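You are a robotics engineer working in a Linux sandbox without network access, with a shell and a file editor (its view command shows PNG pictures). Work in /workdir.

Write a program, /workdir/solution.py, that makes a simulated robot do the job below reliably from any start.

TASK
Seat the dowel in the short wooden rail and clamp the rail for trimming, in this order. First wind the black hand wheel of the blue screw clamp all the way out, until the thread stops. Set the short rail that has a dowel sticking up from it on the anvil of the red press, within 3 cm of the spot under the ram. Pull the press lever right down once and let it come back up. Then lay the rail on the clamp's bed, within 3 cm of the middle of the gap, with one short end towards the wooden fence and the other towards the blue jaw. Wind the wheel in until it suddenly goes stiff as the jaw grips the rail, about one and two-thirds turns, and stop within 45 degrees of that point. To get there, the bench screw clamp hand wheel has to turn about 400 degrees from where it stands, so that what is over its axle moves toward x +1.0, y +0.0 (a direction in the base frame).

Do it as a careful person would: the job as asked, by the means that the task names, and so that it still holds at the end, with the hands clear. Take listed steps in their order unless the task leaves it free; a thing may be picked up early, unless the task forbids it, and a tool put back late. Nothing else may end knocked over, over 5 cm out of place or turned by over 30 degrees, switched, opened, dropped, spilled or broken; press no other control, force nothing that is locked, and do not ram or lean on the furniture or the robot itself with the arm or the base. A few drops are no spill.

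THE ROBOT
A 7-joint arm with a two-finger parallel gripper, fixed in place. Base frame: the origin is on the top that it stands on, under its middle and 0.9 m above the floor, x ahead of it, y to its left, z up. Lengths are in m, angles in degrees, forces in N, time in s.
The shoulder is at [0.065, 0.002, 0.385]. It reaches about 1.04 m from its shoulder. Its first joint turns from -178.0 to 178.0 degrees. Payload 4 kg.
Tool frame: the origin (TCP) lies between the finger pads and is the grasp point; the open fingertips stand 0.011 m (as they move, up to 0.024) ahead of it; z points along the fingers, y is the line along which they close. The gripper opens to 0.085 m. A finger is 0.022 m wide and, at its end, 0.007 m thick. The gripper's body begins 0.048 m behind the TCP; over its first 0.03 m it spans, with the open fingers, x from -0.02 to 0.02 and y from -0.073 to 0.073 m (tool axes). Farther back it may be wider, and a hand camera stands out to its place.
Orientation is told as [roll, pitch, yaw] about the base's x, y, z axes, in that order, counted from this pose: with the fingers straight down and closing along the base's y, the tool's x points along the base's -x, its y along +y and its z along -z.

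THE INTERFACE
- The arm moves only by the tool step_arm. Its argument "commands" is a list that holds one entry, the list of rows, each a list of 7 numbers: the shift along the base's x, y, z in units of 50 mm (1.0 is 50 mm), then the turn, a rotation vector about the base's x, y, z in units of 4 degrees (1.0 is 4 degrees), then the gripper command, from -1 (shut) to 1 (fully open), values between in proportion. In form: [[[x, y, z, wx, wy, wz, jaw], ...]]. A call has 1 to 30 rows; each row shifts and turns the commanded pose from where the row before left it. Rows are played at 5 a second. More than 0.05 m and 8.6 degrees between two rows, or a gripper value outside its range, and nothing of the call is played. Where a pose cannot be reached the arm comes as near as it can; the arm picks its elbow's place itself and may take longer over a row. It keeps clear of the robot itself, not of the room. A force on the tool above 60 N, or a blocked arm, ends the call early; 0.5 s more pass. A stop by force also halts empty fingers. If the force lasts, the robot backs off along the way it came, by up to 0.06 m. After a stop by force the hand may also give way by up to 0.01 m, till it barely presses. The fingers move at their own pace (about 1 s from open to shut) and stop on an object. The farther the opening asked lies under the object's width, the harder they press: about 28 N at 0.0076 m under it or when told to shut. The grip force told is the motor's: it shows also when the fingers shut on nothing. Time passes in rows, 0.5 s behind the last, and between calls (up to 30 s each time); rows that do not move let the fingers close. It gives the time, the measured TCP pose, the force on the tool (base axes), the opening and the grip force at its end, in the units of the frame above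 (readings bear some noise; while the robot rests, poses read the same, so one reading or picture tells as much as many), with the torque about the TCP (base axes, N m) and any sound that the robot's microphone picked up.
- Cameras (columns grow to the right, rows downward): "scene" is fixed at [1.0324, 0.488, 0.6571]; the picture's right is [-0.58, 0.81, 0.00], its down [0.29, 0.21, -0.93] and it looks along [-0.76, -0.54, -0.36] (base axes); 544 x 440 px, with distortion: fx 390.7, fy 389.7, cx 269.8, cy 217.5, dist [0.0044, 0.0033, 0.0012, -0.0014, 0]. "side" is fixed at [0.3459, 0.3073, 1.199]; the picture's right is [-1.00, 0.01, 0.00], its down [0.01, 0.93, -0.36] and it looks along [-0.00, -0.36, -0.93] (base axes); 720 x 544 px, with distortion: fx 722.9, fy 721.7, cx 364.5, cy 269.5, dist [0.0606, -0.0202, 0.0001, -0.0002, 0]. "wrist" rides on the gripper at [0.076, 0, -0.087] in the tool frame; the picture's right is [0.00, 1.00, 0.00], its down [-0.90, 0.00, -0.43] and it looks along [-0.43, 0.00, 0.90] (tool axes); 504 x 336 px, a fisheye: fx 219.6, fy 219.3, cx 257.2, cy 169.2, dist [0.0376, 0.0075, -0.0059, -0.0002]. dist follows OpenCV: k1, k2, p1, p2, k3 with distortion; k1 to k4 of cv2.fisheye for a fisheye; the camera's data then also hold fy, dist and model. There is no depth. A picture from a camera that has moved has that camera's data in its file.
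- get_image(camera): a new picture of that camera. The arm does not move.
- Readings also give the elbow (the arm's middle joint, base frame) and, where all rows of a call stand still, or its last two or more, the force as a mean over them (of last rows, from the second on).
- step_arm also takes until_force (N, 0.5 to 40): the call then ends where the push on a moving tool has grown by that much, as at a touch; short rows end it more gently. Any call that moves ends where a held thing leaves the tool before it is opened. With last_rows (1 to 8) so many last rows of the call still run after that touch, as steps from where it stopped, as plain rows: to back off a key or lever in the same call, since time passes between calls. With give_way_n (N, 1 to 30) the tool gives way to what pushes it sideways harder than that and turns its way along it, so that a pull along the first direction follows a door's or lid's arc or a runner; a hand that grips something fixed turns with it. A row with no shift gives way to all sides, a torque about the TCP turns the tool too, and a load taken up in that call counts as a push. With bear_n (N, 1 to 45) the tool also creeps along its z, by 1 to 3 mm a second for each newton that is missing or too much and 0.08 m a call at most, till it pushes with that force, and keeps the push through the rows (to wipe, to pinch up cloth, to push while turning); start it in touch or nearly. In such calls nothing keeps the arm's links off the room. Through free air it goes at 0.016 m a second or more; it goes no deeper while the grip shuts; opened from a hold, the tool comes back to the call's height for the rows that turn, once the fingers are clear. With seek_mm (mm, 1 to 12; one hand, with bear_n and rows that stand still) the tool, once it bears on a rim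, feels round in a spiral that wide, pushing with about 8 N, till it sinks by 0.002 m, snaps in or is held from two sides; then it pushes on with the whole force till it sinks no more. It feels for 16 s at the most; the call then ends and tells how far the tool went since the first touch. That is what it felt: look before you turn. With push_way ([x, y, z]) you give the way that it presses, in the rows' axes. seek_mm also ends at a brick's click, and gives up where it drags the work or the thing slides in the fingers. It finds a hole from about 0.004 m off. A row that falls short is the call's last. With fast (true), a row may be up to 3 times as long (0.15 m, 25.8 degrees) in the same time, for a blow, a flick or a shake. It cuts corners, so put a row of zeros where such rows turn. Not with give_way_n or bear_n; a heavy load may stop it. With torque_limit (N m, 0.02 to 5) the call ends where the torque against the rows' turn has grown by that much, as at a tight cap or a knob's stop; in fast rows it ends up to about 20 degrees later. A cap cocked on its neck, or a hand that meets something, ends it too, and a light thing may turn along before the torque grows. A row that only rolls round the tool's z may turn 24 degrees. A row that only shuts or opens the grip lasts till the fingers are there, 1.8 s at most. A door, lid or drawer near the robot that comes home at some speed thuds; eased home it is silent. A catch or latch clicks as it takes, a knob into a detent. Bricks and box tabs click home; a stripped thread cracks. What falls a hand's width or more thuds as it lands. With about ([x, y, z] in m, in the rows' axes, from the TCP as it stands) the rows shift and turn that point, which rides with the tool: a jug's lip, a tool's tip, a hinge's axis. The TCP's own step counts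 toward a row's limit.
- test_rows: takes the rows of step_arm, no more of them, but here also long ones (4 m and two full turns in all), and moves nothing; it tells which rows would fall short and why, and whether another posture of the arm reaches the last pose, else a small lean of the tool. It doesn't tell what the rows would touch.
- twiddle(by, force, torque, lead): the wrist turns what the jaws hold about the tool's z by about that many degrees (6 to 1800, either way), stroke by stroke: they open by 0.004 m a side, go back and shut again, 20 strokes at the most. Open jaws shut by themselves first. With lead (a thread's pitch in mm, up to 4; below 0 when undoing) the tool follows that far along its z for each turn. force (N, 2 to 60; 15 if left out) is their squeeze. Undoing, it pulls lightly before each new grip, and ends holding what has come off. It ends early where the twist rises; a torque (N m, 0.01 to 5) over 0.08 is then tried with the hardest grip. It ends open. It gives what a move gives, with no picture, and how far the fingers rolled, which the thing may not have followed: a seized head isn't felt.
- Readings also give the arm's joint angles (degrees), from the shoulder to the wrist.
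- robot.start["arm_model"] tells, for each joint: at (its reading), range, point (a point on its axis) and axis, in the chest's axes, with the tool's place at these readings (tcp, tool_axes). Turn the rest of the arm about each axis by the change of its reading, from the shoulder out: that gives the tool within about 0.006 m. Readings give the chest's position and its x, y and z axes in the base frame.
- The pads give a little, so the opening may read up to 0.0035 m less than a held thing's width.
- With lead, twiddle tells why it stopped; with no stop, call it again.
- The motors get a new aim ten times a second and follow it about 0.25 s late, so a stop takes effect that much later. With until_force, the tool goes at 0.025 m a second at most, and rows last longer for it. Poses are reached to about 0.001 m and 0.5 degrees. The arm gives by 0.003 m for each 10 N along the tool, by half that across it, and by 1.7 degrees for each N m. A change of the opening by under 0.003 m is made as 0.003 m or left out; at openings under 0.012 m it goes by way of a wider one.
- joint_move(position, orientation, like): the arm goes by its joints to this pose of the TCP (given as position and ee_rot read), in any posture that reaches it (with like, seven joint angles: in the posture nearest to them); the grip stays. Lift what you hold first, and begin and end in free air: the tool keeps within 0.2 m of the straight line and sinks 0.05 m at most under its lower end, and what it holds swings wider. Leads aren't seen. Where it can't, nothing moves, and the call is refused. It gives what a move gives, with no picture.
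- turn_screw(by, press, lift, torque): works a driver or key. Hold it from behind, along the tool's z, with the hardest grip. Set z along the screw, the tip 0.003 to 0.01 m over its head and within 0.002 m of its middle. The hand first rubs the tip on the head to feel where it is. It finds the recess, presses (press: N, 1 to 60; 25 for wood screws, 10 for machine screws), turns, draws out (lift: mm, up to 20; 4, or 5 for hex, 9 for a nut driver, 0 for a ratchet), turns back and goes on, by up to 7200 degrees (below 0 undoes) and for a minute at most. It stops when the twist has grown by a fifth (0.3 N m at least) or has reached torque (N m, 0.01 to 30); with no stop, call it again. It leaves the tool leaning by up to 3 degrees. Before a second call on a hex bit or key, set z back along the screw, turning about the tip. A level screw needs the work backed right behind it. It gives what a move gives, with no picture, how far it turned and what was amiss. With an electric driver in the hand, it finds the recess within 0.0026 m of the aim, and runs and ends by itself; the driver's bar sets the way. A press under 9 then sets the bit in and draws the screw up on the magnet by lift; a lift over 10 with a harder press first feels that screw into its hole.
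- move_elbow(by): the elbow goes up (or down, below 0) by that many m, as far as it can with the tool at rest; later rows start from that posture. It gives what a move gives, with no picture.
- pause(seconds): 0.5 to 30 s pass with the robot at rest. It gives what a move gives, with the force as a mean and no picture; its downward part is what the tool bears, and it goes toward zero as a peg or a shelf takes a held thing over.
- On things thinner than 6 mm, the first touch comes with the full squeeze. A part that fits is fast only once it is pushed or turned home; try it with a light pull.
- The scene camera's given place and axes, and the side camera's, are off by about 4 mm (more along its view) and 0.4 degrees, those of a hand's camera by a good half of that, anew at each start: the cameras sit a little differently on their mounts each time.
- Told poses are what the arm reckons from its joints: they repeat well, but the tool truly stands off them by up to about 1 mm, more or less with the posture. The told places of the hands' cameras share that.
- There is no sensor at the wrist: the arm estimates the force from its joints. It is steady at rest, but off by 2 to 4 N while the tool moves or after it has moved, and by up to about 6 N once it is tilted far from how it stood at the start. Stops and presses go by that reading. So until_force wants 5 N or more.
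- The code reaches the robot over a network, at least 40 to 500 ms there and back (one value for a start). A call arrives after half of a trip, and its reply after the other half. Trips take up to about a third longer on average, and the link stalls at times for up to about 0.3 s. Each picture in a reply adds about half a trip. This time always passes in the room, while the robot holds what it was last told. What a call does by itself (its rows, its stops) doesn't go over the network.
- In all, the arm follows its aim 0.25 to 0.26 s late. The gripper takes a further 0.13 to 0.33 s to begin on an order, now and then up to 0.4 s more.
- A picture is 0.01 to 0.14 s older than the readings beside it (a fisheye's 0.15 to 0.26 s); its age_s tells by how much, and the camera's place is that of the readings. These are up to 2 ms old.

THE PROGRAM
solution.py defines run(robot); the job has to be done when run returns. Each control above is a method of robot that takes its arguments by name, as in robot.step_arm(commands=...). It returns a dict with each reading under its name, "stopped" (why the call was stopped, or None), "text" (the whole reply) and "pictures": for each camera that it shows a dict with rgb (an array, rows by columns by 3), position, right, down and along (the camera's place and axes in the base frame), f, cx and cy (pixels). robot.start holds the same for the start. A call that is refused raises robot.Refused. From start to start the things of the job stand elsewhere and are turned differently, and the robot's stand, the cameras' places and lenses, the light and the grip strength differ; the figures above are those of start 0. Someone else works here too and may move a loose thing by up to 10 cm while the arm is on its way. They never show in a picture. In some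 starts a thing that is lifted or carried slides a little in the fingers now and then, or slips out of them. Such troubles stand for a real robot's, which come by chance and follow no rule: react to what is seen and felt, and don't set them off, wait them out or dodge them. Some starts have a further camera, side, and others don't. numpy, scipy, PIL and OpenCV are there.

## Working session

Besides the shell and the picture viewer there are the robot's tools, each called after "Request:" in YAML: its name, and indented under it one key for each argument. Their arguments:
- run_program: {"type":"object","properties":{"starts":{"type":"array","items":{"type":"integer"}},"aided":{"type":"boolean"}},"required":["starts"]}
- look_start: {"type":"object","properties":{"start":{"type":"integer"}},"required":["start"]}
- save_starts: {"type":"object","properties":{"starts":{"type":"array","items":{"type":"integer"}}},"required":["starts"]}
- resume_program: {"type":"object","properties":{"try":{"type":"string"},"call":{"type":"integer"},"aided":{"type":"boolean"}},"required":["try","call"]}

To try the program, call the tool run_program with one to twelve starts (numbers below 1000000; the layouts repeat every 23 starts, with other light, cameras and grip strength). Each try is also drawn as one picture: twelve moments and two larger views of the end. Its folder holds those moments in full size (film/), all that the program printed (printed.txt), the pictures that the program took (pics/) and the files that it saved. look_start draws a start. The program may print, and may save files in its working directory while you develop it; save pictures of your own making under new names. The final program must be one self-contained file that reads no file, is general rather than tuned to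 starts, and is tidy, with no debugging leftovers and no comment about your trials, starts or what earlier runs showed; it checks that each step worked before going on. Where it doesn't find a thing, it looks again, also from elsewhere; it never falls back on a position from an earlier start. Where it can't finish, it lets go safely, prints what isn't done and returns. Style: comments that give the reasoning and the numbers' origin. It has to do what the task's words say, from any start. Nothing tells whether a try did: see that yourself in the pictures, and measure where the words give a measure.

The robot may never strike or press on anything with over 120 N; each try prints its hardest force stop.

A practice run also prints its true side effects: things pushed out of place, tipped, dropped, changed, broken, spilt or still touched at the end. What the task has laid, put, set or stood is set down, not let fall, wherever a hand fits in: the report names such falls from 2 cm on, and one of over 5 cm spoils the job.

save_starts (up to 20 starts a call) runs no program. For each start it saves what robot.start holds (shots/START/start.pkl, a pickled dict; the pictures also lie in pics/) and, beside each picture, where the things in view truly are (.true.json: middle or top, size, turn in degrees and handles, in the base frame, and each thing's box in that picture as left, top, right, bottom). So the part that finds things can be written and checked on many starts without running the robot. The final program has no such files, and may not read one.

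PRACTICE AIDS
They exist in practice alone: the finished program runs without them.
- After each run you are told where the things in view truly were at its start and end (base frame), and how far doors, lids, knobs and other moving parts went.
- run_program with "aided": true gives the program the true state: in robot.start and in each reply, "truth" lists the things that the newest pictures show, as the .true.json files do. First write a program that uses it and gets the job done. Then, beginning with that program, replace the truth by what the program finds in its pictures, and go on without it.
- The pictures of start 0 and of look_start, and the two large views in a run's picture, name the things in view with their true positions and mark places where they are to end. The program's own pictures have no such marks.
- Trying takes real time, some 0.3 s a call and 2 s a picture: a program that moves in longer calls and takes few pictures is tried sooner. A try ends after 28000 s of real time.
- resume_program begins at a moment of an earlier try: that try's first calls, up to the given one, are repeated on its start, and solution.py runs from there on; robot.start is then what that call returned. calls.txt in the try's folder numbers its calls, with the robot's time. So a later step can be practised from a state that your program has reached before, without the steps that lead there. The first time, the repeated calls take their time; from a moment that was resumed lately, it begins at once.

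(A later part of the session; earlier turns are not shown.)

```bash
cd /workdir/dev && cat src/d_job.py
```

```text
# ------------------------------------------------------------------------------------------ job

WHEEL_AT_START = 400                            # as the task tells; only a first guess
WHEEL_TIGHT = (OPEN_GAP - RAIL_LENGTH) / LEAD   # about 600, the task's one and two-thirds turns
STROKE = -4.0, 68.0     # how far the hand may swing over the wheel: clear of the mast on one side
#                         and of the bench on the other, and two of the rim's ten flats apart
STIFF = 1.0             # N m; on a free wheel the reading drifts by up to 0.7 over a stroke
CARRY_HEIGHT = 0.04     # of the rail's underside: 0.01 m over the anvil, and no great fall

# Grips in the rail's frame. At 0.026 m the fingertips stay 4 mm over what the rail lies on.
# Under the ram the hand fits only leaning far out and near the rail's end; in the clamp the
# camera clears the nut only with the hand more upright and in the rail's middle.
PRESS_GRIP = hand(0, 0.035, 0.026, 30)
CLAMP_GRIP = hand(0, 0, 0.026, 15)
# For a rail in a tight or far place: other leans, a shallow grip, a slight roll.
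OTHER_GRIPS = [shift(0, y, z) @ turn("y", roll) @ hand(0, 0, 0, lean)
               for z, roll in ((0.026, 0), (0.038, 0), (0.03, 11), (0.03, -11))
               for y, lean in ((0, 15), (0.035, 30), (0, 0), (0.03, 15), (0, -15), (-0.03, 0))]


class Job:
    def __init__(self, robot):
        self.arm = Arm(robot)
        self.mount = np.eye(4)
        self.clamp = self.press = self.rail = None
        self.wheel, self.dowel = WHEEL_AT_START, DOWEL_STARTED

    # ---- getting about

    def fixtures(self):
        return (clamp_parts(self.clamp, self.wheel)
                + (press_parts(self.press) if self.press is not None else []))

    def route(self, start, goal, opening=OPEN, load=()):
        """The shortest clear way between two tool poses, or None. Detours lead out to the open
        strip in front of the fixtures and, with an empty hand, up over them."""
        def detours(pose, other):
            x, y, z = (inv(self.clamp) @ pose)[:3, 3]
            out = shift(*max(0, 0.27 - y) * self.clamp[:3, 1]) @ pose
            if load:
                return [[], [out]]
            up = shift(z=max(0, other[2, 3] - z, 0.18 - z))
            return [[], [out], [up @ pose], [up @ out], [out, up @ out]]

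        obstacles = self.fixtures() + STAND
        if not load and self.rail is not None:
            obstacles += rail_parts(self.rail, self.dowel)
        ends = min(room([pose], opening, obstacles, load) for pose in (start, goal))
        if room([goal], opening, obstacles, load) < 0.002:
            return None
        ways = [[start, *first, *last[::-1], goal]
                for first, last in product(detours(start, goal), detours(goal, start))]
        ways.sort(key=lambda way: sum(apart(a, b)[0] + 0.01 for a, b in zip(way, way[1:])))
        for way in ways:
            if room(way, opening, obstacles, load) > min(0.012, ends - 0.002):
                return way[1:]
        return None

    def travel(self, goal):
        """Take the empty hand to a pose; tell whether it is there."""
        for _ in range(2):
            self.arm.aim = self.arm.tool
            way = self.route(self.arm.aim, goal, self.arm.opening)
            if way is None:
                return False
            for pose in way:
                if self.arm.follow([pose]):
                    raise Unfinished("the arm met something on its way")
                self.arm.raise_elbow()
            distance, angle = apart(self.arm.tool, goal)
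            if distance < 0.003 and angle < 2:
                return True
        return False

    def move_in(self, pose):
        """Come in along the fingers, feeling for the last 0.06 m; tell whether that was clear."""
        return not self.arm.follow([pose @ shift(z=-0.06)], speed=0.1) and self.arm.feel([pose])

    def draw_back(self, distance=0.08):
        """Leave along the fingers, the way that the hand comes in."""
        self.arm.follow([self.arm.aim @ shift(z=-distance)], speed=0.1)

    # ---- looking

    def look(self):
        return View(self.arm.picture(), self.arm.tool, self.arm.width, self.mount)

    def find_clamp(self, views):
        def build(values):
            return clamp_parts(flat(*values), self.wheel)

        score, rough = search_fixture(views, lambda f: clamp_parts(f, self.wheel), "blue", [0.05])
        if score > 0.05:
            values = fit(views, build, rough, (0.02, 0.02, 5), [], (8, 6, 4, 3, 2))
            share, points = support(views, build(values), [])
            if share > 0.55 and points > 100:
                self.clamp = flat(*values)
        return self.clamp is not None

    def find_press(self, views):
        def build(values):
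            return press_parts(flat(*values))

        score, rough = search_fixture(views, press_parts, "red", [0.025, 0.12, 0.23])
        if score > 0.15:
            values = fit(views, build, rough, (0.02, 0.02, 5), [], (8, 6, 4, 3, 2))
            share, points = support(views, build(values), [])
            if share > 0.5 and points > 100:
                self.press = flat(*values)
        return self.press is not None

    def survey(self):
        """Find the clamp and the press from high up, then fit both and the camera's mount to
        close pictures. The mount's error shows because one of them is taken turned by 90."""
        arm, start = self.arm, self.arm.tool
        views = [View(arm.reading["pictures"]["wrist"], start, arm.width, self.mount)]
        # Until the bench's place is known, the hand only looks about from where it is.
        glances = [start @ turn(axis, a) for axis, a in product("xy", (-25, 25))]
        while not self.find_clamp(views):
            if not glances:
                raise Unfinished("the clamp is not to be seen")
            arm.follow([glances.pop()])
            views.append(self.look())
        arm.grip(OPEN)
        # At 0.56 m a joint move, which may sink by 0.05 m, passes over the lever's knob.
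        for x, y in ((0.14, 0.27), (0.05, 0.38), (0.2, 0.12), (0.03, 0.2)):
            if arm.swing_to(self.clamp @ hand(x, y, 0.56)):
                views.append(self.look())
                if self.find_press(views):
                    break
        else:
            raise Unfinished("the press is not to be seen")
        close = [self.look() for pose in (self.press @ hand(0, 0.22, 0.24, 35),
                                          self.clamp @ hand(0.15, 0.22, 0.24, 15),
                                          self.clamp @ flat(0.1, 0.22, -90) @ hand(0, 0, 0.2, 5),
                                          self.clamp @ hand(0.03, 0.28, 0.16, 20))
                 if self.travel(pose)]

        def build(values):
            return clamp_parts(flat(*values[:3]), values[3]) + press_parts(flat(*values[4:7]))

        guess = [*self.clamp[:2, 3], heading(self.clamp), self.wheel,
                 *self.press[:2, 3], heading(self.press), *np.zeros(6)]
        spread = [0.02, 0.02, 5, 300, 0.02, 0.02, 5] + [0.003] * 3 + [0.3] * 3
        values = fit(views + close, build, guess, spread, [], (8, 6, 4, 3, 2, 2), calibrate=True)
        if len(close) < 3 or support(close, build(values), [])[0] < 0.5:
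            raise Unfinished("the clamp and the press could not be measured")
        self.clamp, self.wheel, self.press = flat(*values[:3]), values[3], flat(*values[4:7])
        self.mount = mount_error(values[7:])
        for view in close[:2]:
            if self.rail is None:
                self.see_rail(view, apply(self.clamp, (0.26, 0.2, 0)), 0.33)

    def see_rail(self, view, centre, half):
        rail = find_rail_in(view, centre, half, self.dowel, self.fixtures())
        if rail is not None:
            self.rail = rail
        return rail is not None

    def find_rail(self):
        """Look for the rail where it was last, and then over the whole bench."""
        lookouts = [self.clamp @ hand(0.15, 0.22, 0.24, 15), self.press @ hand(0, 0.2, 0.2, 35),
                    self.press @ hand(0.13, 0.17, 0.22, 10), self.clamp @ hand(0.03, 0.2, 0.2, 20),
                    self.clamp @ hand(0.14, 0.05, 0.25, 15), self.clamp @ hand(0.2, 0.3, 0.4, 10)]
        if self.rail is not None:
            x, y = (inv(self.clamp) @ self.rail)[:2, 3]
            lookouts = [self.clamp @ hand(x, y + out, z, lean) for out, z, lean
                        in ((0.02, 0.15, 15), (0.1, 0.14, 30), (0.05, 0.2, 0))] + lookouts
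        for pose in lookouts:
            if self.travel(pose) and self.see_rail(self.look(), apply(pose, (0, 0, 0.12)), 0.25):
                return
        raise Unfinished("the rail is not to be seen")

    # ---- the hand wheel

    def on_rim(self, swing, wheel):
        """The grip across the rim, swung about the axle. The bench leaves no room to come along
        the axle, so the hand comes from above, leaning out by 15 to clear the bench's edge."""
        return (wheel_frame(self.clamp, wheel) @ turn("y", swing) @ hand(0, 0.004, 0, 15)
                @ shift(z=-0.005))

    def read_wheel(self):
        """Correct the counted angle by where the crank peg is seen."""
        self.wheel = wheel_angle(self.look(), wheel_frame(self.clamp, self.wheel), self.wheel)

    def stroke(self, swing, way, end):
        """Turn the wheel with the hand swinging from one angle to the end of its range; `way` is
        1 for in and -1 for out. Near the expected end, or after any resistance, it goes by 4 at a
        time and reads the torque at rest. Gives the swing reached and whether it went stiff."""
        arm, last = self.arm, STROKE[way < 0]

        def resistance():
            return way * np.dot(arm.reading["moment"], self.clamp[:3, 1])

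        idle, wary = resistance(), False
        arm.grip(0)
        if abs(arm.width - WHEEL_WIDTH) > 0.008:
            raise Unfinished("the fingers did not close on the wheel")
        while way * (swing - last) > 0.5:
            far = 0 if wary else way * (end - self.wheel) - 20
            by = min(max(far, 4), way * (swing - last))
            arc = [self.on_rim(swing - way * a, self.wheel + way * a)
                   for a in np.linspace(0, by, 1 + int(np.ceil(by / 6)))[1:]]
            if arm.follow(arc, torque_limit=STIFF + 0.2):
                by = -way * difference(self.on_rim(swing, self.wheel), arm.tool)[1] @ self.clamp[:3, 1]
                wary = True
            swing, self.wheel = swing - way * by, self.wheel + way * by
            if resistance() - idle > STIFF:
                return swing, True
        return swing, False

    def wind(self, end):
        """Wind the wheel stroke by stroke until it goes stiff, which is expected at `end`."""
        arm, middle = self.arm, np.mean(STROKE)
        if not self.travel(self.on_rim(middle, self.wheel) @ shift(z=-0.1)):
            raise Unfinished("the wheel is out of reach")
        self.read_wheel()
        way = 1 if end > 0 else -1
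        for _ in range(3):
            if not self.move_in(self.on_rim(middle, self.wheel)):
                raise Unfinished("something is in the way at the wheel")
            swing, stiff = middle, False
            while not stiff and way * (self.wheel - end) < 60:
                # Each stroke begins where the pads meet two flats, which come every 36.
                first = STROKE[way > 0] - way * 14
                first += wrap(-self.wheel - first, 36)
                self.swing_open(swing, first)
                swing, stiff = self.stroke(first, way, end)
                arm.grip(OPEN)
            self.swing_open(swing, middle)
            self.draw_back(0.1)
            arm.raise_elbow()
            self.read_wheel()
            if stiff and abs(self.wheel - end) < 45:
                print(f"The wheel went stiff {self.wheel:.0f} degrees from its outer stop.")
                return
        raise Unfinished("the wheel did not go stiff where it should")

    def swing_open(self, start, end):
        arc = [self.on_rim(a, self.wheel) for a in np.linspace(start, end, 2 + int(abs(end - start) / 8))]
        if self.arm.follow(arc[1:], rate=42):
            raise Unfinished("the open hand caught at the wheel")

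    # ---- the rail

    def choose_grip(self, wanted):
        """The first grip that has room, from either end: the pose of the rail as seen from that
        end, the grip and the opening. The ways there and away with the rail are checked too."""
        obstacles = self.fixtures() + STAND
        for least, grips in ((0.004, [wanted]), (0.004, OTHER_GRIPS), (0.001, OTHER_GRIPS)):
            for grip, opening, half_turn in product(grips, (OPEN, 0.074), (0, 180)):
                rail = self.rail @ turn("z", half_turn)
                tool = rail @ grip
                lifted = shift(z=max(0.005, CARRY_HEIGHT - rail[2, 3])) @ tool
                way = [tool @ shift(z=-0.11), tool, lifted]
                faces_wall = tool[:3, 0] @ self.clamp[:3, 1] < -0.35
                if (not faces_wall and room([tool], opening, obstacles) > least
                        and room(way, opening, obstacles) > least
                        and self.route(self.arm.aim, way[0])
                        and self.way_for_rail(lifted, grip, self.stopover(), [np.eye(4)])):
                    return rail, grip, opening
        raise Unfinished("the rail lies where the hand cannot take it")

    def still_there(self, rail):
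        """Look again from nearby; tell whether the rail is within 2.5 mm and 3 of where it was."""
        if not self.see_rail(self.look(), rail[:3, 3], 0.15):
            return False
        distance, angle = apart(rail, self.rail)
        return distance < 0.0025 and abs(wrap(angle, 180)) < 3

    def holding(self):
        return abs(self.arm.width - RAIL_WIDTH) < 0.005

    def pick(self, wanted):
        """Take the rail, by the wanted grip if that has room. Gives the grip, or None if the rail
        was not where it had been seen."""
        arm = self.arm
        for _ in range(4):
            rail, grip, opening = self.choose_grip(wanted)
            if not self.travel(rail @ grip @ shift(z=-0.11)):
                raise Unfinished("there is no clear way to the rail")
            if self.still_there(rail):
                break
        else:
            return None
        arm.grip(opening)
        if self.move_in(rail @ grip):
            arm.grip(0)
            if self.holding():
                return grip
        arm.grip(opening)
        self.draw_back(0.11)
        arm.grip(OPEN)
        return None

    def way_for_rail(self, start, grip, place, approaches):
        """Tool poses that bring the held rail over a place, or None. The last
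        stretch begins at one of the `approaches`, which are shifts in the place's frame."""
        load = rail_parts(inv(grip), self.dowel)
        over = shift(z=CARRY_HEIGHT - place[2, 3]) @ place
        for approach in approaches:
            way = self.route(start, over @ approach @ grip, RAIL_WIDTH, load)
            if way and room([way[-1], over @ grip], RAIL_WIDTH, self.fixtures(), load) > 0.002:
                return way + [over @ grip]
        return None

    def stopover(self):
        """A place on the open bench, in front of the space between the clamp and the press."""
        return self.clamp @ shift(0.63 * (inv(self.clamp) @ self.press)[0, 3], 0.24)

    def carry(self, grip, place, approaches):
        """Bring the held rail low over the bench to a place and set it down. The last stretch is
        felt along. Tells whether it got there with the rail in the hand."""
        arm = self.arm
        underside = (arm.aim @ inv(grip))[2, 3]
        if arm.follow([shift(z=max(0.005, CARRY_HEIGHT - underside)) @ arm.aim], speed=0.06):
            return False
        way = self.way_for_rail(arm.aim, grip, place, approaches)
        if way is None:
            raise Unfinished("there is no clear way for the rail")
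        if arm.follow(way[:-1], speed=0.1, rate=25) or not self.holding():
            return False
        self.look()
        if not arm.feel(way[-1:]) or not self.holding():
            return False
        self.lower(place[2, 3], grip)
        return True

    def lower(self, floor, grip):
        """Go down until the rail bears on what is under it, 4 mm past the nominal at most."""
        drop = (self.arm.aim @ inv(grip))[2, 3] - floor + 0.004
        self.arm.follow([shift(z=-drop) @ self.arm.aim], speed=0.015, until_force=8)

    def let_go(self, grip):
        arm = self.arm
        self.rail = arm.tool @ inv(grip)
        obstacles = self.fixtures()
        arm.grip(OPEN if room([arm.aim], OPEN, obstacles) > 0 else 0.074)
        self.draw_back(0.11)
        arm.grip(OPEN)

    def bring_rail(self, place, wanted, approaches, tolerance):
        """Get the rail to a place, in as many goes as it takes. If it cannot be taken by the grip
        that the place needs, it is first put down on the open bench between the fixtures."""
        for _ in range(12):
            self.find_rail()
            off = inv(place) @ self.rail
            if (abs(off[:3, 3]) < tolerance).all() and abs(wrap(heading(off), 180)) < 4:
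                print(f"The rail lies {norm(off[:2, 3]) * 1000:.0f} mm from its place.")
                return
            grip = self.pick(wanted)
            if grip is None:
                continue
            if grip is wanted:
                self.carry(grip, place, approaches)
            else:
                self.carry(grip, self.stopover(), [np.eye(4)])
            self.let_go(grip)
        raise Unfinished("the rail could not be put in its place")

    def rail_to_press(self):
        self.bring_rail(self.press @ shift(z=ANVIL_TOP), PRESS_GRIP, [shift(y=0.1)],
                        (0.005, 0.005, 0.004))

    def rail_to_clamp(self):
        self.bring_rail(self.clamp @ shift(0.008, OPEN_GAP / 2, BED_TOP), CLAMP_GRIP,
                        [shift(x=0.15), shift(x=-0.15)], (0.01, 0.008, 0.004))

    # ---- the press

    def on_knob(self, angle):
        """The grip on the knob. The fingers close along the knob's way and turn with the lever,
        so that a pad pushes it squarely; by friction alone it slips at about 20 N."""
        return (lever_frame(self.press, angle) @ shift(z=LEVER_LENGTH) @ turn("y", -30)
                @ turn("z", -90) @ hand(0, 0, 0))

    def pull_lever(self):
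        arm = self.arm
        if not self.travel(self.on_knob(0) @ shift(z=-0.08)):
            raise Unfinished("the lever is out of reach")
        self.look()
        if not self.move_in(self.on_knob(0)):
            raise Unfinished("something is in the way at the lever")
        arm.grip(0)
        angle = 0
        while angle < 104:
            by = 10 if angle < 40 else 2
            stopped = arm.follow([self.on_knob(angle + a) for a in np.arange(2, by + 1, 2)])
            angle += by
            along = -arm.force @ lever_frame(self.press, angle)[:3, 1]
            print("lever", angle, along, arm.force @ lever_frame(self.press, angle)[:3, 2], arm.width)
            if angle in (40, 60, 70) or angle >= 78:
                self.arm.robot.get_image(camera="scene")
            if stopped or along > 50:
                break
        arm.follow([self.on_knob(a) for a in np.linspace(angle, 0, 26)[1:]])
        arm.grip(OPEN)
        self.draw_back()


def run(robot):
    job = Job(robot)
    tasks = [("find the clamp and the press", job.survey),
             ("wind the wheel out", lambda: job.wind(0)),
             ("set the rail on the anvil", job.rail_to_press),
             ("press the dowel home", job.pull_lever),
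             ("lay the rail in the clamp", job.rail_to_clamp),
             ("wind the wheel in", lambda: job.wind(WHEEL_TIGHT))]
    for index, (_, task) in enumerate(tasks):
        try:
            task()
        except (Unfinished, robot.Refused) as reason:
            print(f"Stopped: {reason}. Not done:", "; ".join(name for name, _ in tasks[index:]))
            return
    print("Done.")
```

```bash
cd /workdir && cat dev/lg.py; ls runs; ls runs/009_start0 runs/009_start0/pics | head -80; python3 dev/lg.py runs/009_start0/printed.txt 'stroke|swing_open|grip<wind' | sed -n '60,200p' | cut -c1-230
```

```text
import sys,re
def short(l):
    l=l.rstrip().replace('np.float64','').replace('step_ follow<','').replace("'",'').replace(', ',',')
    l=re.sub(r"\(( hand wheel|l press ram)[^)]*\),?",'',l)
    l=re.sub(r" M \[[^]]*\]",'',l)
    return l.strip()
L=open(sys.argv[1]).read().split('\n')
skip=sys.argv[2] if len(sys.argv)>2 else 'wind|stroke'
for l in L:
    if not re.search(skip,l): print(short(l))
003_start0
004_start0
005_start0
006_start0
007_start0
008_start0
008_start2
009_start0
009_start2
runs/009_start0:
calls.txt
film
film.png
pics
printed.txt
solution.py

runs/009_start0/pics:
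000_scene.json
000_scene.png
000_side.json
000_side.png
000_wrist.json
000_wrist.png
005_wrist.json
005_wrist.png
009_wrist.json
009_wrist.png
013_wrist.json
013_wrist.png
017_wrist.json
017_wrist.png
020_wrist.json
020_wrist.png
025_wrist.json
025_wrist.png
030_wrist.json
030_wrist.png
035_wrist.json
035_wrist.png
080_wrist.json
080_wrist.png
085_wrist.json
085_wrist.png
088_wrist.json
088_wrist.png
098_wrist.json
098_wrist.png
107_wrist.json
107_wrist.png
110_wrist.json
110_wrist.png
120_wrist.json
120_wrist.png
129_wrist.json
129_wrist.png
135_wrist.json
135_wrist.png
144_scene.json
144_scene.png
155_scene.json
155_scene.png
161_scene.json
161_scene.png
166_scene.json
166_scene.png
168_scene.json
168_scene.png
170_scene.json
170_scene.png
172_scene.json
172_scene.png
174_scene.json
174_scene.png
176_scene.json
176_scene.png
178_scene.json
178_scene.png
180_scene.json
180_scene.png
189_wrist.json
189_wrist.png
192_wrist.json
192_wrist.png
202_wrist.json
202_wrist.png
205_wrist.json
205_wrist.png
214_wrist.json
#94 carry<bring_rail 157.5 [0.4884,0.0552,0.0665] [0.1,-29.7,-90.2] F [-1.8,-0.5,-0.9] 0.0601 27.3 [30,56,6,100,33,43,36]
#95 carry<bring_rail 159.4 [0.5993,0.013,0.0665] [0.0,-29.7,-90.2] F [-1.3,-0.1,-1.0] 0.0601 27.8 [19,62,4,80,32,52,50]
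#97 pic wrist [(arted dowel,([0.6,-0.022,0.055],90.0)),(press lever,-0.0),(beech dowel,0.0),]
#98 feel<carry 165.2 [0.5995,-0.0871,0.0666] [0.1,-29.7,-90.2] F [-1.8,-0.3,-0.2] 0.0601 27.5 [11,60,7,85,35,44,55]
#99 lower<carry 167.2 [0.6002,-0.0868,0.0569] [0.0,-29.9,-90.1] F [-0.7,0.4,1.5] 0.0601 27.1 [11,61,7,85,35,44,55] stopped in row 5: the force on the tool changed by as much as was asked; the commanded pose now lies on the rows li
#100 grip<let_go 168.4 [0.5994,-0.086,0.0572] [0.0,-29.9,-90.1] F [-1.4,0.1,0.6] 0.0853 0.1 [11,61,7,85,35,44,55]
#101 draw_back<let_go 170.2 [0.5991,-0.0315,0.1528] [0.1,-29.9,-90.1] F [-2.1,-0.1,-0.1] 0.0853 0.1 [15,52,4,83,32,56,57]
#102 grip<let_go 170.9 [0.5987,-0.0318,0.1522] [0.0,-29.9,-90.1] F [-1.7,-0.7,0.1] 0.0853 0.0 [15,52,4,83,32,56,57]
#103 travel<find_rail 171.8 [0.6004,-0.0218,0.1401] [0.0,-30.0,-90.1] F [-1.9,-0.4,0.4] 0.0853 0.1 [16,54,4,83,32,56,56]
#105 pic wrist [(arted dowel,([0.6,-0.122,0.045],90.0)),(press lever,-0.0),(beech dowel,0.0),]
== see_rail True ([0.5992,-0.1228,0.03],(-0.0),(0.0))
The rail lies 1 mm from its place.
#106 travel<pull_lever 178.0 [0.6004,-0.022,0.5292] [0.1,-29.7,-90.1] F [-1.2,-0.1,-0.7] 0.0853 0.1 [14,36,2,40,29,108,86]
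#107 travel<pull_lever 181.8 [0.5096,-0.1968,0.5293] [-9.4,29.8,175.6] F [0.9,0.1,0.8] 0.0853 0.1 [-29,8,12,83,-28,72,44]
#108 joint swing_to<raise_elbow<travel 183.1 [0.5098,-0.1963,0.5287] [-9.3,29.7,175.8] F [1.1,0.0,0.1] 0.0853 0.1 [-38,9,1,83,-26,71,42]
#110 pic wrist [(arted dowel,([0.6,-0.122,0.045],90.0)),(press lever,-0.0),]
#111 move_in<pull_lever 185.1 [0.5203,-0.1928,0.5117] [-9.6,29.5,175.5] F [1.0,-1.0,0.2] 0.0853 0.1 [-37,10,1,84,-26,68,42]
#112 feel<move_in 188.1 [0.5498,-0.1857,0.46] [-9.6,29.6,175.5] F [1.2,-1.0,1.3] 0.0853 0.2 [-34,14,0,89,-27,59,42]
#113 grip<pull_lever 189.9 [0.5507,-0.1806,0.4623] [-9.7,29.7,175.7] F [-0.3,4.8,3.9] 0.0316 27.7 [-34,13,0,89,-27,59,42]
#114 pull_lever<run 191.4 [0.5505,-0.1468,0.4638] [1.9,30.2,-179.2] F [3.4,-2.7,2.3] 0.0316 27.7 [-24,8,-1,95,-13,49,29]
lever 10 2.780728199117216 2.2184826812130956 0.0316
#115 pull_lever<run 193.0 [0.5507,-0.1065,0.4598] [13.7,29.5,-173.4] F [3.1,-3.1,3.5] 0.0316 27.9 [-12,5,-4,100,9,43,7]
lever 20 3.7575640959332954 2.7961090266253326 0.0316
#116 pull_lever<run 194.6 [0.5509,-0.0676,0.4487] [25.0,28.2,-167.7] F [2.5,-3.4,4.3] 0.0316 27.7 [0,6,-6,104,33,44,-18]
lever 30 4.758304086725015 2.734413335242217 0.0316
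#117 pull_lever<run 196.2 [0.551,-0.0298,0.4307] [35.9,25.8,-162.8] F [0.8,-1.2,4.9] 0.0316 27.8 [11,10,-8,107,52,52,-40]
lever 40 3.598521175177917 3.536718201408667 0.0316
#118 pic scene [(arted dowel,([0.6,-0.122,0.045],90.0)),(press lever,38.4),(beech dowel,0.0)]
#119 pull_lever<run 197.1 [0.5511,-0.0228,0.4266] [38.0,24.9,-162.1] F [-0.4,-0.9,6.2] 0.0316 27.9 [13,12,-9,107,54,54,-43]
lever 42 4.187445962468023 4.659654708552535 0.0316
#120 pull_lever<run 197.9 [0.5511,-0.016,0.4218] [40.1,24.5,-161.2] F [1.8,-0.7,7.2] 0.0316 27.7 [15,13,-9,108,57,56,-46]
lever 44 4.775845806271424 5.43428970890367 0.0316
#121 pull_lever<run 198.7 [0.551,-0.0097,0.4171] [42.1,23.8,-160.4] F [0.2,-0.4,6.4] 0.0316 28.1 [17,14,-9,108,59,58,-49]
lever 46 4.230898097356045 4.818728526559953 0.0316
#122 pull_lever<run 199.4 [0.5511,-0.0031,0.4123] [44.0,23.2,-159.7] F [1.0,0.0,5.0] 0.0316 27.5 [19,16,-9,108,61,60,-51]
lever 48 3.196942075751843 3.8444216248187546 0.0316
#123 pull_lever<run 200.2 [0.551,0.0033,0.4066] [46.1,22.5,-158.9] F [0.2,1.8,4.9] 0.0316 28.0 [21,18,-9,108,63,62,-54]
lever 50 1.9162931777711847 4.855395418746285 0.0316
#124 pull_lever<run 201.1 [0.5509,0.0085,0.402] [48.0,21.9,-157.9] F [-0.7,-2.1,7.1] 0.0316 27.2 [23,19,-9,108,64,63,-56]
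lever 52 6.421442769528955 3.6841759018589517 0.0316
#125 pull_lever<run 201.9 [0.5512,0.0098,0.4006] [49.6,21.4,-157.7] F [-0.6,-8.3,16.3] 0.0316 27.6 [24,20,-9,108,65,65,-57]
lever 54 17.460901259966946 5.445699605466288 0.0316
#126 pull_lever<run 202.7 [0.5511,0.0144,0.3958] [52.0,20.6,-156.9] F [0.1,-8.5,17.1] 0.0319 27.8 [26,22,-9,108,67,67,-59]
lever 56 18.368522991625674 5.22140250890462 0.0319
#127 pull_lever<run 203.5 [0.5513,0.0202,0.3897] [54.1,19.8,-156.1] F [1.6,-8.8,17.0] 0.0319 27.9 [28,24,-8,108,68,69,-61]
lever 58 18.66123898070444 4.279078186159429 0.0319
#128 pull_lever<run 204.3 [0.5513,0.0256,0.3837] [56.1,18.9,-155.8] F [0.1,-8.1,15.5] 0.0319 27.9 [29,26,-8,108,69,71,-62]
lever 60 17.184453030425857 3.2496215874755086 0.0319
#129 pic scene [(arted dowel,([0.6,-0.122,0.045],90.0)),(press lever,56.3),(beech dowel,0.0032)]
#130 pull_lever<run 205.2 [0.5512,0.031,0.3776] [58.1,18.2,-155.0] F [0.0,-7.6,18.3] 0.0319 27.3 [31,28,-8,108,70,72,-64]
lever 62 19.247751133119824 4.708836039414016 0.0319
#131 pull_lever<run 206.0 [0.5511,0.036,0.371] [60.0,17.4,-154.3] F [-0.8,-6.2,18.7] 0.0319 28.1 [32,30,-8,107,71,74,-65]
lever 64 18.940053036079714 5.418834666103466 0.0319
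#132 pull_lever<run 206.7 [0.5513,0.0409,0.3643] [62.0,16.5,-153.7] F [-0.3,-5.4,19.6] 0.0319 27.2 [34,32,-7,107,71,76,-67]
lever 66 19.45196463842326 5.909951951302797 0.0319
#133 pull_lever<run 207.5 [0.5513,0.0456,0.3577] [63.6,15.6,-153.4] F [0.3,-5.9,18.0] 0.0319 27.7 [35,34,-7,106,72,77,-68]
lever 68 18.518419111011386 3.986460285510115 0.0319
#134 pull_lever<run 208.3 [0.5513,0.0501,0.3501] [65.6,14.6,-152.9] F [-0.3,-3.9,16.8] 0.0319 27.2 [35,37,-8,106,72,79,-69]
lever 70 16.640374918277992 4.5319134489185995 0.0319
#135 pic scene [(arted dowel,([0.6,-0.122,0.045],90.0)),(press lever,66.5),(beech dowel,0.0089)]
#136 pull_lever<run 209.2 [0.5513,0.054,0.3434] [67.3,13.8,-152.5] F [-1.7,-4.8,20.3] 0.0319 28.0 [36,39,-7,106,73,81,-70]
lever 72 20.32236121668588 4.6973917036196955 0.0319
#137 pull_lever<run 210.0 [0.5511,0.0578,0.3366] [69.1,12.8,-152.2] F [-0.8,-3.7,20.9] 0.0319 28.2 [37,41,-7,105,73,82,-70]
lever 74 20.569591516006035 5.231425947217764 0.0319
#138 pull_lever<run 210.8 [0.5511,0.0617,0.3285] [71.0,11.8,-151.4] F [1.3,-3.1,18.9] 0.0319 27.4 [39,43,-6,105,74,83,-71]
lever 76 18.66475765611728 4.298743831881782 0.0319
#139 pull_lever<run 211.6 [0.5512,0.0652,0.3208] [72.9,10.8,-151.1] F [-0.4,-2.6,19.1] 0.0319 27.6 [40,46,-6,104,74,84,-72]
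lever 78 18.81514433277661 4.189492548753389 0.0319
#140 pic scene [(arted dowel,([0.6,-0.122,0.045],90.0)),(press lever,74.6),(beech dowel,0.0134)]
#141 pull_lever<run 212.5 [0.5513,0.0681,0.3133] [74.6,9.9,-150.9] F [-1.4,-1.3,20.7] 0.0319 28.2 [40,48,-5,103,74,86,-72]
lever 80 20.059521396234594 5.270761400980223 0.0319
#142 pic scene [(arted dowel,([0.6,-0.122,0.045],90.0)),(press lever,76.5),(beech dowel,0.0145)]
#143 pull_lever<run 213.3 [0.5514,0.0711,0.305] [76.5,8.9,-150.6] F [0.7,-1.7,20.0] 0.0319 28.1 [42,50,-4,102,74,87,-73]
lever 82 19.674027714472032 3.9789688256131446 0.0319
#144 pic scene [(arted dowel,([0.6,-0.122,0.045],90.0)),(press lever,78.7),(beech dowel,0.0157)]
#145 pull_lever<run 214.3 [0.5514,0.0718,0.3019] [77.8,8.4,-150.4] F [-2.8,-1.9,28.8] 0.0319 27.5 [42,52,-4,102,74,88,-73]
lever 84 28.37415816064518 5.2833991622997925 0.0319
#146 pic scene [(arted dowel,([0.6,-0.122,0.045],90.0)),(press lever,79.4),(beech dowel,0.016)]
#147 pull_lever<run 215.2 [0.5515,0.0715,0.3008] [80.1,7.6,-150.5] F [-4.7,-6.0,42.2] 0.0319 27.8 [43,53,-3,101,74,89,-73]
lever 86 42.505457151929264 3.14617652476424 0.0319
#148 pic scene [(arted dowel,([0.6,-0.122,0.045],90.0)),(press lever,79.7),(beech dowel,0.016)]
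#149 pull_lever<run 216.1 [0.5518,0.0712,0.3004] [82.7,6.7,-150.4] F [-0.6,-6.0,47.0] 0.0325 28.1 [43,55,-2,100,75,91,-74]
lever 88 47.31496868327071 2.50282269682541 0.0325
#150 pic scene [(arted dowel,([0.6,-0.122,0.045],90.0)),(press lever,79.8),(beech dowel,0.016)]
#151 pull_lever<run 217.0 [0.5517,0.0702,0.3006] [85.8,5.6,-150.7] F [5.2,-6.1,47.9] 0.0325 27.5 [44,58,-2,99,75,93,-73]
lever 90 48.281878341462736 0.8578518662406875 0.0325
#152 pic scene [(arted dowel,([0.6,-0.122,0.045],90.0)),(press lever,79.8),(beech dowel,0.016)]
#153 pull_lever<run 218.4 [0.5521,0.068,0.3045] [88.3,5.3,-151.0] F [-1.3,-3.2,8.7] 0.0332 28.1 [44,59,-1,99,76,95,-74] stopped in row 1: the arm was blocked (hand on something outside); the commanded pose is now the measured one
lever 92 8.998031926222215 -2.2207494463774 0.0332
#154 pic scene [(arted dowel,([0.6,-0.122,0.045],90.0)),(press lever,78.9),(beech dowel,0.016)]
#155 pull_lever<run 224.3 [0.5508,-0.1806,0.4618] [-9.2,30.1,176.4] F [3.5,2.6,10.3] 0.0316 27.8 [-35,13,-2,90,-26,58,42]
#156 grip<pull_lever 226.9 [0.5505,-0.1805,0.4623] [-9.1,30.0,176.4] F [0.7,-0.7,1.0] 0.0853 0.1 [-35,13,-2,90,-26,58,42]
#157 draw_back<pull_lever 228.3 [0.5096,-0.1941,0.5236] [-8.8,29.6,175.7] F [0.4,-0.4,0.2] 0.0853 0.0 [-38,8,0,84,-25,69,41]
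#158 travel<find_rail 232.4 [0.5989,-0.0228,0.525] [-0.4,-29.9,-90.0] F [-0.8,-0.5,-0.3] 0.0853 0.0 [10,37,-10,40,36,110,82]
#159 joint swing_to<raise_elbow<travel 233.6 [0.5996,-0.0229,0.5233] [-0.1,-30.2,-90.1] F [-1.5,-0.2,-0.3] 0.0853 0.1 [14,36,0,41,31,108,84]
#160 travel<find_rail 237.6 [0.5996,-0.0232,0.1405] [-0.2,-30.2,-90.0] F [-1.7,-0.1,0.6] 0.0853 0.1 [14,54,1,82,35,57,54]
#162 pic wrist [(arted dowel,([0.6,-0.122,0.045],90.0)),(press lever,-0.0),(beech dowel,0.016)]
== see_rail True ([0.5995,-0.1227,0.03],(-0.0),(0.0))
#163 travel<pick 241.2 [0.5986,-0.0323,0.1522] [0.3,-29.8,-90.2] F [-1.8,0.6,0.3] 0.0853 0.2 [13,52,1,84,35,57,55]
#165 pic wrist [(arted dowel,([0.6,-0.122,0.045],90.0)),(press lever,-0.0),(beech dowel,0.016)]
== see_rail True ([0.5993,-0.1234,0.03],(-0.0),(0.0))
#166 grip<pick 243.9 [0.5988,-0.0324,0.1521] [0.3,-29.9,-90.2] F [-1.8,0.6,0.1] 0.0853 0.1 [13,52,1,84,35,57,55]
#167 move_in<pick 245.1 [0.5989,-0.058,0.1076] [0.2,-29.9,-90.2] F [-0.5,0.1,-0.2] 0.0853 0.0 [11,56,2,85,37,51,53]
#168 feel<move_in 247.9 [0.6001,-0.0789,0.0744] [-0.2,-29.9,-90.2] F [-1.2,-0.2,1.9] 0.0853 0.3 [10,60,3,85,38,47,53] stopped in row 11: the force on the tool changed by as much as was asked; the commanded pose now lies on the row
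#169 grip<pick 248.7 [0.5998,-0.0784,0.0744] [-0.1,-29.9,-90.1] F [-0.4,-1.0,2.7] 0.0853 0.4 [10,60,3,85,38,47,53]
#170 draw_back<pick 250.6 [0.6001,-0.023,0.1692] [0.2,-29.8,-90.2] F [-1.3,-0.4,0.5] 0.0853 0.1 [13,51,0,82,34,60,56]
#171 grip<pick 251.4 [0.5999,-0.0229,0.1691] [0.2,-29.8,-90.2] F [-1.3,-0.4,0.5] 0.0853 0.1 [14,51,0,82,34,60,55]
#172 travel<find_rail 252.2 [0.5997,-0.0235,0.1398] [0.0,-30.1,-90.1] F [-2.3,-0.5,0.5] 0.0853 0.2 [14,54,1,83,35,57,54]
#174 pic wrist [(arted dowel,([0.571,-0.12,0.045],90.0)),(press lever,-0.0),(beech dowel,0.016)]
== see_rail True ([0.5707,-0.1212,0.03],(0.3),(0.0))
#175 travel<pick 256.1 [0.5704,-0.031,0.1513] [0.0,-30.0,-89.6] F [-2.1,-0.1,0.2] 0.0853 0.1 [14,49,1,90,36,54,52]
#177 pic wrist [(arted dowel,([0.571,-0.12,0.045],90.0)),(press lever,-0.0),(beech dowel,0.016)]
== see_rail True ([0.5705,-0.1206,0.03],(0.4),(0.0))
#178 grip<pick 258.9 [0.5705,-0.031,0.1511] [-0.1,-30.0,-89.6] F [-2.1,0.0,0.4] 0.0853 0.0 [14,50,1,90,36,54,52]
#179 move_in<pick 260.0 [0.5695,-0.0565,0.1066] [-0.2,-30.0,-89.6] F [-1.3,0.5,0.2] 0.0853 0.0 [12,54,3,91,38,48,50]
#180 feel<move_in 263.0 [0.5699,-0.0867,0.0557] [-0.1,-30.0,-89.6] F [-1.3,-0.3,0.1] 0.0853 0.1 [10,59,5,92,41,41,48]
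#181 grip<pick 264.9 [0.5703,-0.0863,0.0559] [-0.1,-30.0,-89.6] F [-2.0,0.4,1.9] 0.0601 26.9 [10,59,5,92,41,41,48]
#182 carry<bring_rail 265.7 [0.57,-0.0863,0.0659] [-0.1,-29.9,-89.6] F [-0.7,-0.1,-1.7] 0.0601 27.0 [10,58,4,92,41,42,49]
#183 carry<bring_rail 268.3 [0.4868,0.0547,0.0662] [-0.1,-29.9,-89.6] F [-1.4,-0.4,-0.6] 0.0601 27.6 [28,56,2,100,37,44,33]
#185 pic wrist [(arted dowel,([0.488,0.02,0.055],90.0)),(press lever,-0.0),(beech dowel,0.016),]
#186 feel<carry 270.2 [0.4871,0.0545,0.0662] [0.0,-29.9,-89.6] F [-1.4,-0.5,-0.5] 0.0601 26.8 [28,56,2,100,37,44,33]
#187 lower<carry 274.2 [0.4875,0.0554,0.0262] [-0.1,-30.0,-89.6] F [-1.3,-0.3,0.1] 0.0601 27.6 [28,61,4,99,38,41,31] stopped in row 15: the force on the tool changed by as much as was asked; the commanded pose now lies on the rows
#188 grip<let_go 275.6 [0.4875,0.0554,0.0261] [-0.1,-30.0,-89.6] F [-1.6,-0.5,-0.2] 0.0853 0.0 [28,61,4,99,38,41,31]
#189 draw_back<let_go 277.5 [0.4872,0.1103,0.1215] [-0.1,-30.0,-89.6] F [-0.8,-1.1,1.0] 0.0853 0.1 [31,51,-1,95,32,56,35]
#190 grip<let_go 278.3 [0.4871,0.1106,0.1216] [-0.1,-30.0,-89.6] F [-0.7,-1.1,1.1] 0.0853 0.1 [31,51,-1,95,32,56,35]
#191 travel<find_rail 280.2 [0.4878,0.0402,0.1493] [0.2,-15.0,-90.3] F [-0.9,-0.8,0.8] 0.0853 0.1 [11,40,-7,106,29,42,50]
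#193 pic wrist [(arted dowel,([0.488,0.021,0.015],90.0)),(press lever,-0.0),(beech dowel,0.016),]
== see_rail True ([0.4872,0.0209,-0.0],(0.2),(0.0))
#194 travel<pick 284.4 [0.4871,0.0491,0.1328] [-0.4,-14.9,-89.7] F [-1.9,-0.2,0.2] 0.0853 0.0 [12,42,-7,106,30,41,49]
#196 pic wrist [(arted dowel,([0.488,0.021,0.015],90.0)),(press lever,-0.0),(beech dowel,0.016),]
== see_rail True ([0.4874,0.0207,-0.0],(0.4),(0.0))
#197 grip<pick 287.0 [0.4871,0.0491,0.1328] [-0.4,-14.9,-89.7] F [-2.0,-0.4,0.2] 0.0853 0.2 [12,42,-7,106,30,41,49]
#198 move_in<pick 288.2 [0.4868,0.0363,0.084] [-0.5,-14.9,-89.7] F [-1.3,0.2,0.2] 0.0853 0.0 [12,48,-4,107,32,34,47]
#199 feel<move_in 291.2 [0.4872,0.0211,0.0268] [-0.5,-14.9,-89.6] F [-1.0,-0.1,0.6] 0.0853 0.1 [13,55,0,107,36,26,44]
#200 grip<pick 293.1 [0.4873,0.0209,0.0269] [-0.4,-14.9,-89.6] F [-1.1,0.0,1.6] 0.0601 27.4 [13,55,0,107,36,26,44]
#201 carry<bring_rail 294.5 [0.487,0.021,0.0664] [-0.4,-14.8,-89.7] F [-0.9,-0.6,-1.3] 0.0601 27.6 [11,50,-3,108,34,31,46]
#202 carry<bring_rail 297.1 [0.4561,-0.1593,0.0669] [-0.2,-14.9,-90.0] F [-0.5,0.6,-1.0] 0.0601 27.3 [-10,48,2,115,44,20,60]
#204 pic wrist [(arted dowel,([0.457,-0.159,0.055],90.0)),(press lever,-0.0),(beech dowel,0.016),]
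#205 feel<carry 304.9 [0.306,-0.1593,0.0665] [-0.3,-15.0,-90.1] F [-1.0,0.1,-1.9] 0.0601 27.3 [8,51,36,143,47,-17,59]
#206 lower<carry 307.5 [0.3065,-0.1591,0.0447] [-0.3,-15.1,-90.0] F [-0.5,0.1,1.2] 0.0601 27.4 [9,57,37,142,44,-22,60] stopped in row 9: the force on the tool changed by as much as was asked; the commanded pose now lies on the row
#207 grip<let_go 308.9 [0.3064,-0.1591,0.0447] [-0.3,-15.1,-90.0] F [-1.3,-1.0,0.8] 0.0853 0.0 [9,57,37,142,44,-22,60]
```

```bash
cd /workdir && python3 dev/lg.py runs/009_start0/printed.txt 'XXXX' | sed -n '/^#207/,$p' | cut -c1-200 | head -120
```

```text
#207 grip<let_go 308.9 [0.3064,-0.1591,0.0447] [-0.3,-15.1,-90.0] F [-1.3,-1.0,0.8] 0.0853 0.0 [9,57,37,142,44,-22,60]
#208 draw_back<let_go 311.4 [0.3064,-0.1307,0.1503] [-0.3,-15.1,-90.0] F [-1.9,-1.2,0.3] 0.0853 0.1 [-1,28,14,142,47,11,57]
#209 grip<let_go 312.1 [0.3064,-0.1306,0.1503] [-0.3,-15.1,-90.0] F [-1.8,-1.1,0.2] 0.0853 0.2 [-1,28,14,142,47,11,57]
#210 travel<find_rail 313.1 [0.3068,-0.1386,0.1494] [0.1,-14.8,-90.1] F [-1.4,-0.5,0.9] 0.0853 0.1 [-3,28,14,142,48,10,58]
#211 joint swing_to<raise_elbow<travel 314.7 [0.3068,-0.1392,0.1494] [-0.3,-15.1,-90.1] F [-1.7,-0.3,-0.3] 0.0853 0.1 [-14,28,0,141,64,16,41]
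#213 pic wrist [(arted dowel,([0.307,-0.159,0.033],90.0)),(press lever,-0.0),(beech dowel,0.016),]
== see_rail True ([0.3058,-0.1594,0.018],(0.0),(0.0))
The rail lies 1 mm from its place.
#214 travel<wind 320.9 [0.3534,0.177,0.1292] [-32.4,-12.4,-82.0] F [-1.5,-0.2,0.6] 0.0853 0.1 [13,57,-28,91,18,73,47]
#215 joint swing_to<raise_elbow<travel 322.8 [0.3531,0.177,0.1284] [-32.9,-12.6,-81.9] F [-1.1,1.1,0.0] 0.0853 0.0 [28,53,-2,91,-1,71,65]
#217 pic wrist [(arted dowel,([0.307,-0.159,0.033],90.0)),(press lever,-0.0),(beech dowel,0.016),]
== read_wheel 2
#218 move_in<wind 325.0 [0.3322,0.1671,0.0949] [-33.0,-12.6,-82.0] F [-1.2,-1.1,1.1] 0.0853 0.0 [28,55,-2,96,0,64,65]
#219 feel<move_in 328.1 [0.3012,0.1512,0.046] [-33.0,-12.6,-82.0] F [-1.7,-1.2,0.4] 0.0853 0.1 [28,60,-2,102,0,53,64]
#220 swing_open<wind 330.5 [0.3022,0.1519,0.0434] [-70.4,-5.1,-75.9] F [-1.1,-0.8,0.3] 0.0853 0.2 [20,85,-7,66,-3,99,76]
#221 grip<stroke 332.6 [0.3027,0.1523,0.043] [-70.5,-5.2,-75.9] F [0.2,-0.5,0.9] 0.0707 27.9 [20,86,-7,65,-3,99,76]
#222 stroke<wind 335.7 [0.2994,0.1505,0.0455] [4.4,-14.5,-91.4] F [4.9,-0.6,-4.0] 0.0704 27.3 [58,50,17,132,2,7,41]
#223 grip<wind 337.3 [0.2994,0.1504,0.0454] [4.4,-14.5,-91.4] F [-0.6,0.0,-0.2] 0.0853 0.1 [59,50,17,132,2,7,41]
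#224 swing_open<wind 340.1 [0.3024,0.1506,0.044] [-68.7,-5.5,-76.2] F [-1.7,-0.3,0.4] 0.0853 0.1 [20,84,-8,68,-2,97,75]
#225 grip<stroke 342.7 [0.3027,0.1508,0.0432] [-68.5,-5.5,-76.1] F [-0.6,-0.3,0.6] 0.0713 27.6 [20,84,-8,68,-2,96,75]
#226 stroke<wind 345.7 [0.2994,0.1492,0.0454] [4.3,-14.4,-91.2] F [4.8,-1.1,-7.8] 0.0713 27.6 [58,50,16,132,5,7,38]
#227 grip<wind 348.4 [0.2995,0.1491,0.0443] [4.2,-15.1,-91.2] F [-0.8,-0.3,0.1] 0.0853 0.0 [58,51,16,131,5,8,37]
#228 swing_open<wind 351.0 [0.3034,0.1491,0.0439] [-68.6,-5.6,-76.1] F [-0.7,0.7,0.7] 0.0853 0.1 [18,84,-11,68,1,97,73]
#229 grip<stroke 352.9 [0.3031,0.1492,0.0432] [-68.8,-5.6,-76.1] F [-0.8,0.3,0.3] 0.0716 27.6 [18,85,-11,67,1,97,73]
#230 stroke<wind 355.9 [0.2994,0.1475,0.0458] [4.3,-14.5,-91.4] F [5.2,-0.7,-3.0] 0.0716 27.4 [57,50,16,132,8,7,34]
#231 grip<wind 357.5 [0.2994,0.1474,0.0457] [4.4,-14.5,-91.4] F [-0.5,0.0,0.7] 0.0853 0.0 [57,50,16,132,8,7,34]
#232 swing_open<wind 360.1 [0.3026,0.1483,0.0439] [-68.6,-5.5,-76.0] F [-1.9,-0.6,0.3] 0.0853 0.0 [17,84,-12,68,2,96,72]
#233 grip<stroke 362.9 [0.3027,0.1481,0.0432] [-68.6,-5.5,-76.0] F [-0.7,0.1,0.4] 0.0698 28.1 [17,85,-12,68,2,96,72]
#234 stroke<wind 365.9 [0.2996,0.1467,0.0457] [4.3,-14.4,-91.2] F [6.3,-1.4,-7.4] 0.0698 27.9 [57,50,15,132,12,6,32]
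#235 grip<wind 368.2 [0.2996,0.1467,0.0457] [4.3,-14.3,-91.2] F [-0.4,-0.6,1.8] 0.0853 0.0 [57,50,15,132,12,6,32]
#236 swing_open<wind 371.6 [0.3032,0.1468,0.043] [-68.7,-5.5,-76.0] F [-1.2,-0.3,1.3] 0.0853 0.1 [16,85,-14,68,4,97,71]
#237 grip<stroke 373.4 [0.3031,0.1469,0.0433] [-68.8,-5.5,-76.0] F [-1.4,-0.5,1.3] 0.0716 27.2 [16,85,-14,68,4,97,71]
#238 stroke<wind 376.4 [0.2995,0.1452,0.0457] [4.3,-14.5,-91.4] F [5.1,-1.6,-0.6] 0.0716 27.7 [56,50,15,132,14,7,29]
#239 grip<wind 378.4 [0.2994,0.1451,0.0456] [4.4,-14.5,-91.4] F [-1.2,-0.4,0.6] 0.0853 0.1 [56,50,15,132,14,6,29]
#240 swing_open<wind 381.0 [0.3033,0.1453,0.044] [-68.7,-5.4,-76.1] F [-1.9,-0.4,0.5] 0.0853 0.1 [15,85,-16,68,5,97,70]
#241 grip<stroke 382.9 [0.3029,0.1453,0.0434] [-68.8,-5.5,-76.1] F [-0.4,-1.2,0.1] 0.0704 27.7 [15,85,-16,68,5,97,70]
#242 stroke<wind 385.9 [0.2995,0.1433,0.0453] [4.4,-14.5,-91.7] F [4.4,-1.7,-1.8] 0.0701 27.1 [56,50,14,133,19,6,24]
#243 grip<wind 387.5 [0.2995,0.1433,0.0453] [4.4,-14.5,-91.8] F [-0.4,0.0,1.0] 0.0853 0.0 [56,50,14,133,19,6,24]
#244 swing_open<wind 390.1 [0.3031,0.1443,0.044] [-68.6,-5.7,-76.4] F [-0.8,-0.4,0.8] 0.0853 0.0 [14,85,-18,68,7,97,68]
#245 grip<stroke 391.9 [0.3028,0.1444,0.0435] [-68.6,-5.7,-76.3] F [-1.4,0.1,0.6] 0.0713 27.2 [14,86,-18,68,7,97,68]
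#246 stroke<wind 395.1 [0.2994,0.1428,0.0455] [4.2,-14.6,-91.4] F [5.1,-1.9,0.6] 0.0716 27.6 [55,50,14,132,23,7,20]
#247 grip<wind 397.1 [0.2993,0.1428,0.0455] [4.3,-14.5,-91.5] F [-0.4,-0.2,0.8] 0.0849 0.1 [55,50,14,133,23,7,20]
#248 swing_open<wind 399.7 [0.3032,0.1431,0.0433] [-68.5,-5.5,-76.3] F [-2.3,0.1,0.4] 0.0849 0.1 [13,86,-20,68,9,97,67]
#249 grip<stroke 401.6 [0.3027,0.1431,0.0433] [-68.6,-5.6,-76.3] F [-2.4,0.0,0.8] 0.0713 27.6 [13,86,-20,68,9,97,67]
#250 stroke<wind 404.6 [0.2995,0.1414,0.0452] [2.7,-14.3,-91.1] F [4.9,-1.4,-3.4] 0.0713 27.4 [52,50,11,132,27,8,18]
#251 stroke<wind 405.4 [0.2994,0.1414,0.0452] [4.3,-14.5,-91.5] F [7.8,-2.9,-3.2] 0.0713 27.5 [55,50,13,133,27,7,16]
#252 grip<wind 407.4 [0.2993,0.1413,0.0451] [4.3,-14.5,-91.6] F [-0.1,-0.2,0.9] 0.0853 0.2 [55,50,13,133,27,6,16]
#253 swing_open<wind 410.0 [0.3031,0.1424,0.0435] [-68.6,-5.7,-76.2] F [-1.7,0.8,1.4] 0.0853 0.1 [13,86,-20,68,9,97,67]
#254 grip<stroke 411.8 [0.302,0.1419,0.0429] [-68.8,-5.4,-76.1] F [-1.5,-0.6,0.4] 0.0704 27.5 [13,86,-20,68,9,97,67]
#255 stroke<wind 412.6 [0.302,0.1418,0.043] [-65.1,-6.3,-76.4] F [-0.3,-0.5,0.8] 0.0704 27.7 [13,83,-20,72,9,92,66]
#256 stroke<wind 413.4 [0.3019,0.1417,0.0432] [-61.0,-7.3,-76.9] F [-0.9,-0.4,0.7] 0.0704 27.7 [13,80,-20,76,10,87,64]
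#257 stroke<wind 414.3 [0.3018,0.1416,0.0433] [-57.0,-8.2,-77.5] F [0.0,0.4,1.6] 0.0704 27.8 [13,77,-20,80,10,83,63]
#258 stroke<wind 415.2 [0.3017,0.1415,0.0434] [-53.4,-8.9,-78.0] F [1.6,0.0,-0.1] 0.0704 27.6 [13,75,-20,83,11,78,61]
#259 stroke<wind 416.0 [0.3016,0.1414,0.0435] [-49.7,-9.7,-78.6] F [1.2,0.3,-2.0] 0.0704 27.5 [14,72,-19,87,12,74,60]
#260 stroke<wind 416.8 [0.3004,0.1416,0.0426] [-45.9,-10.4,-79.3] F [-0.3,0.5,-4.5] 0.0691 24.9 [14,70,-19,91,12,69,58]
#261 stroke<wind 417.6 [0.3004,0.1415,0.0427] [-42.7,-10.9,-80.0] F [-2.0,1.5,-6.4] 0.0691 25.4 [15,68,-18,94,13,65,56]
#262 stroke<wind 418.3 [0.3004,0.1413,0.0429] [-39.8,-11.6,-80.6] F [1.9,3.6,-7.2] 0.0701 26.1 [16,66,-18,96,14,62,54]
#263 grip<wind 419.7 [0.3011,0.1413,0.045] [-37.1,-12.1,-81.1] F [-3.0,0.4,0.4] 0.0853 0.0 [16,64,-18,99,14,59,53]
#264 swing_open<wind 420.5 [0.3003,0.1406,0.045] [-33.1,-12.8,-82.0] F [-2.1,-0.1,0.2] 0.0853 0.1 [18,62,-17,103,15,54,50]
#265 draw_back<wind 422.1 [0.3515,0.1677,0.128] [-33.0,-12.6,-82.0] F [-2.8,-0.7,1.2] 0.0853 0.2 [17,55,-19,92,12,71,53]
#266 joint swing_to<raise_elbow<wind 423.6 [0.3523,0.1647,0.1275] [-33.0,-12.6,-82.0] F [-2.0,-0.4,0.8] 0.0853 0.1 [27,53,-2,93,0,70,65]
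#268 pic wrist [(arted dowel,([0.307,-0.165,0.033],90.0)),(press lever,-0.0),(beech dowel,0.016),]
== read_wheel 600
The wheel went stiff 600 degrees from its outer stop.
Done.
```

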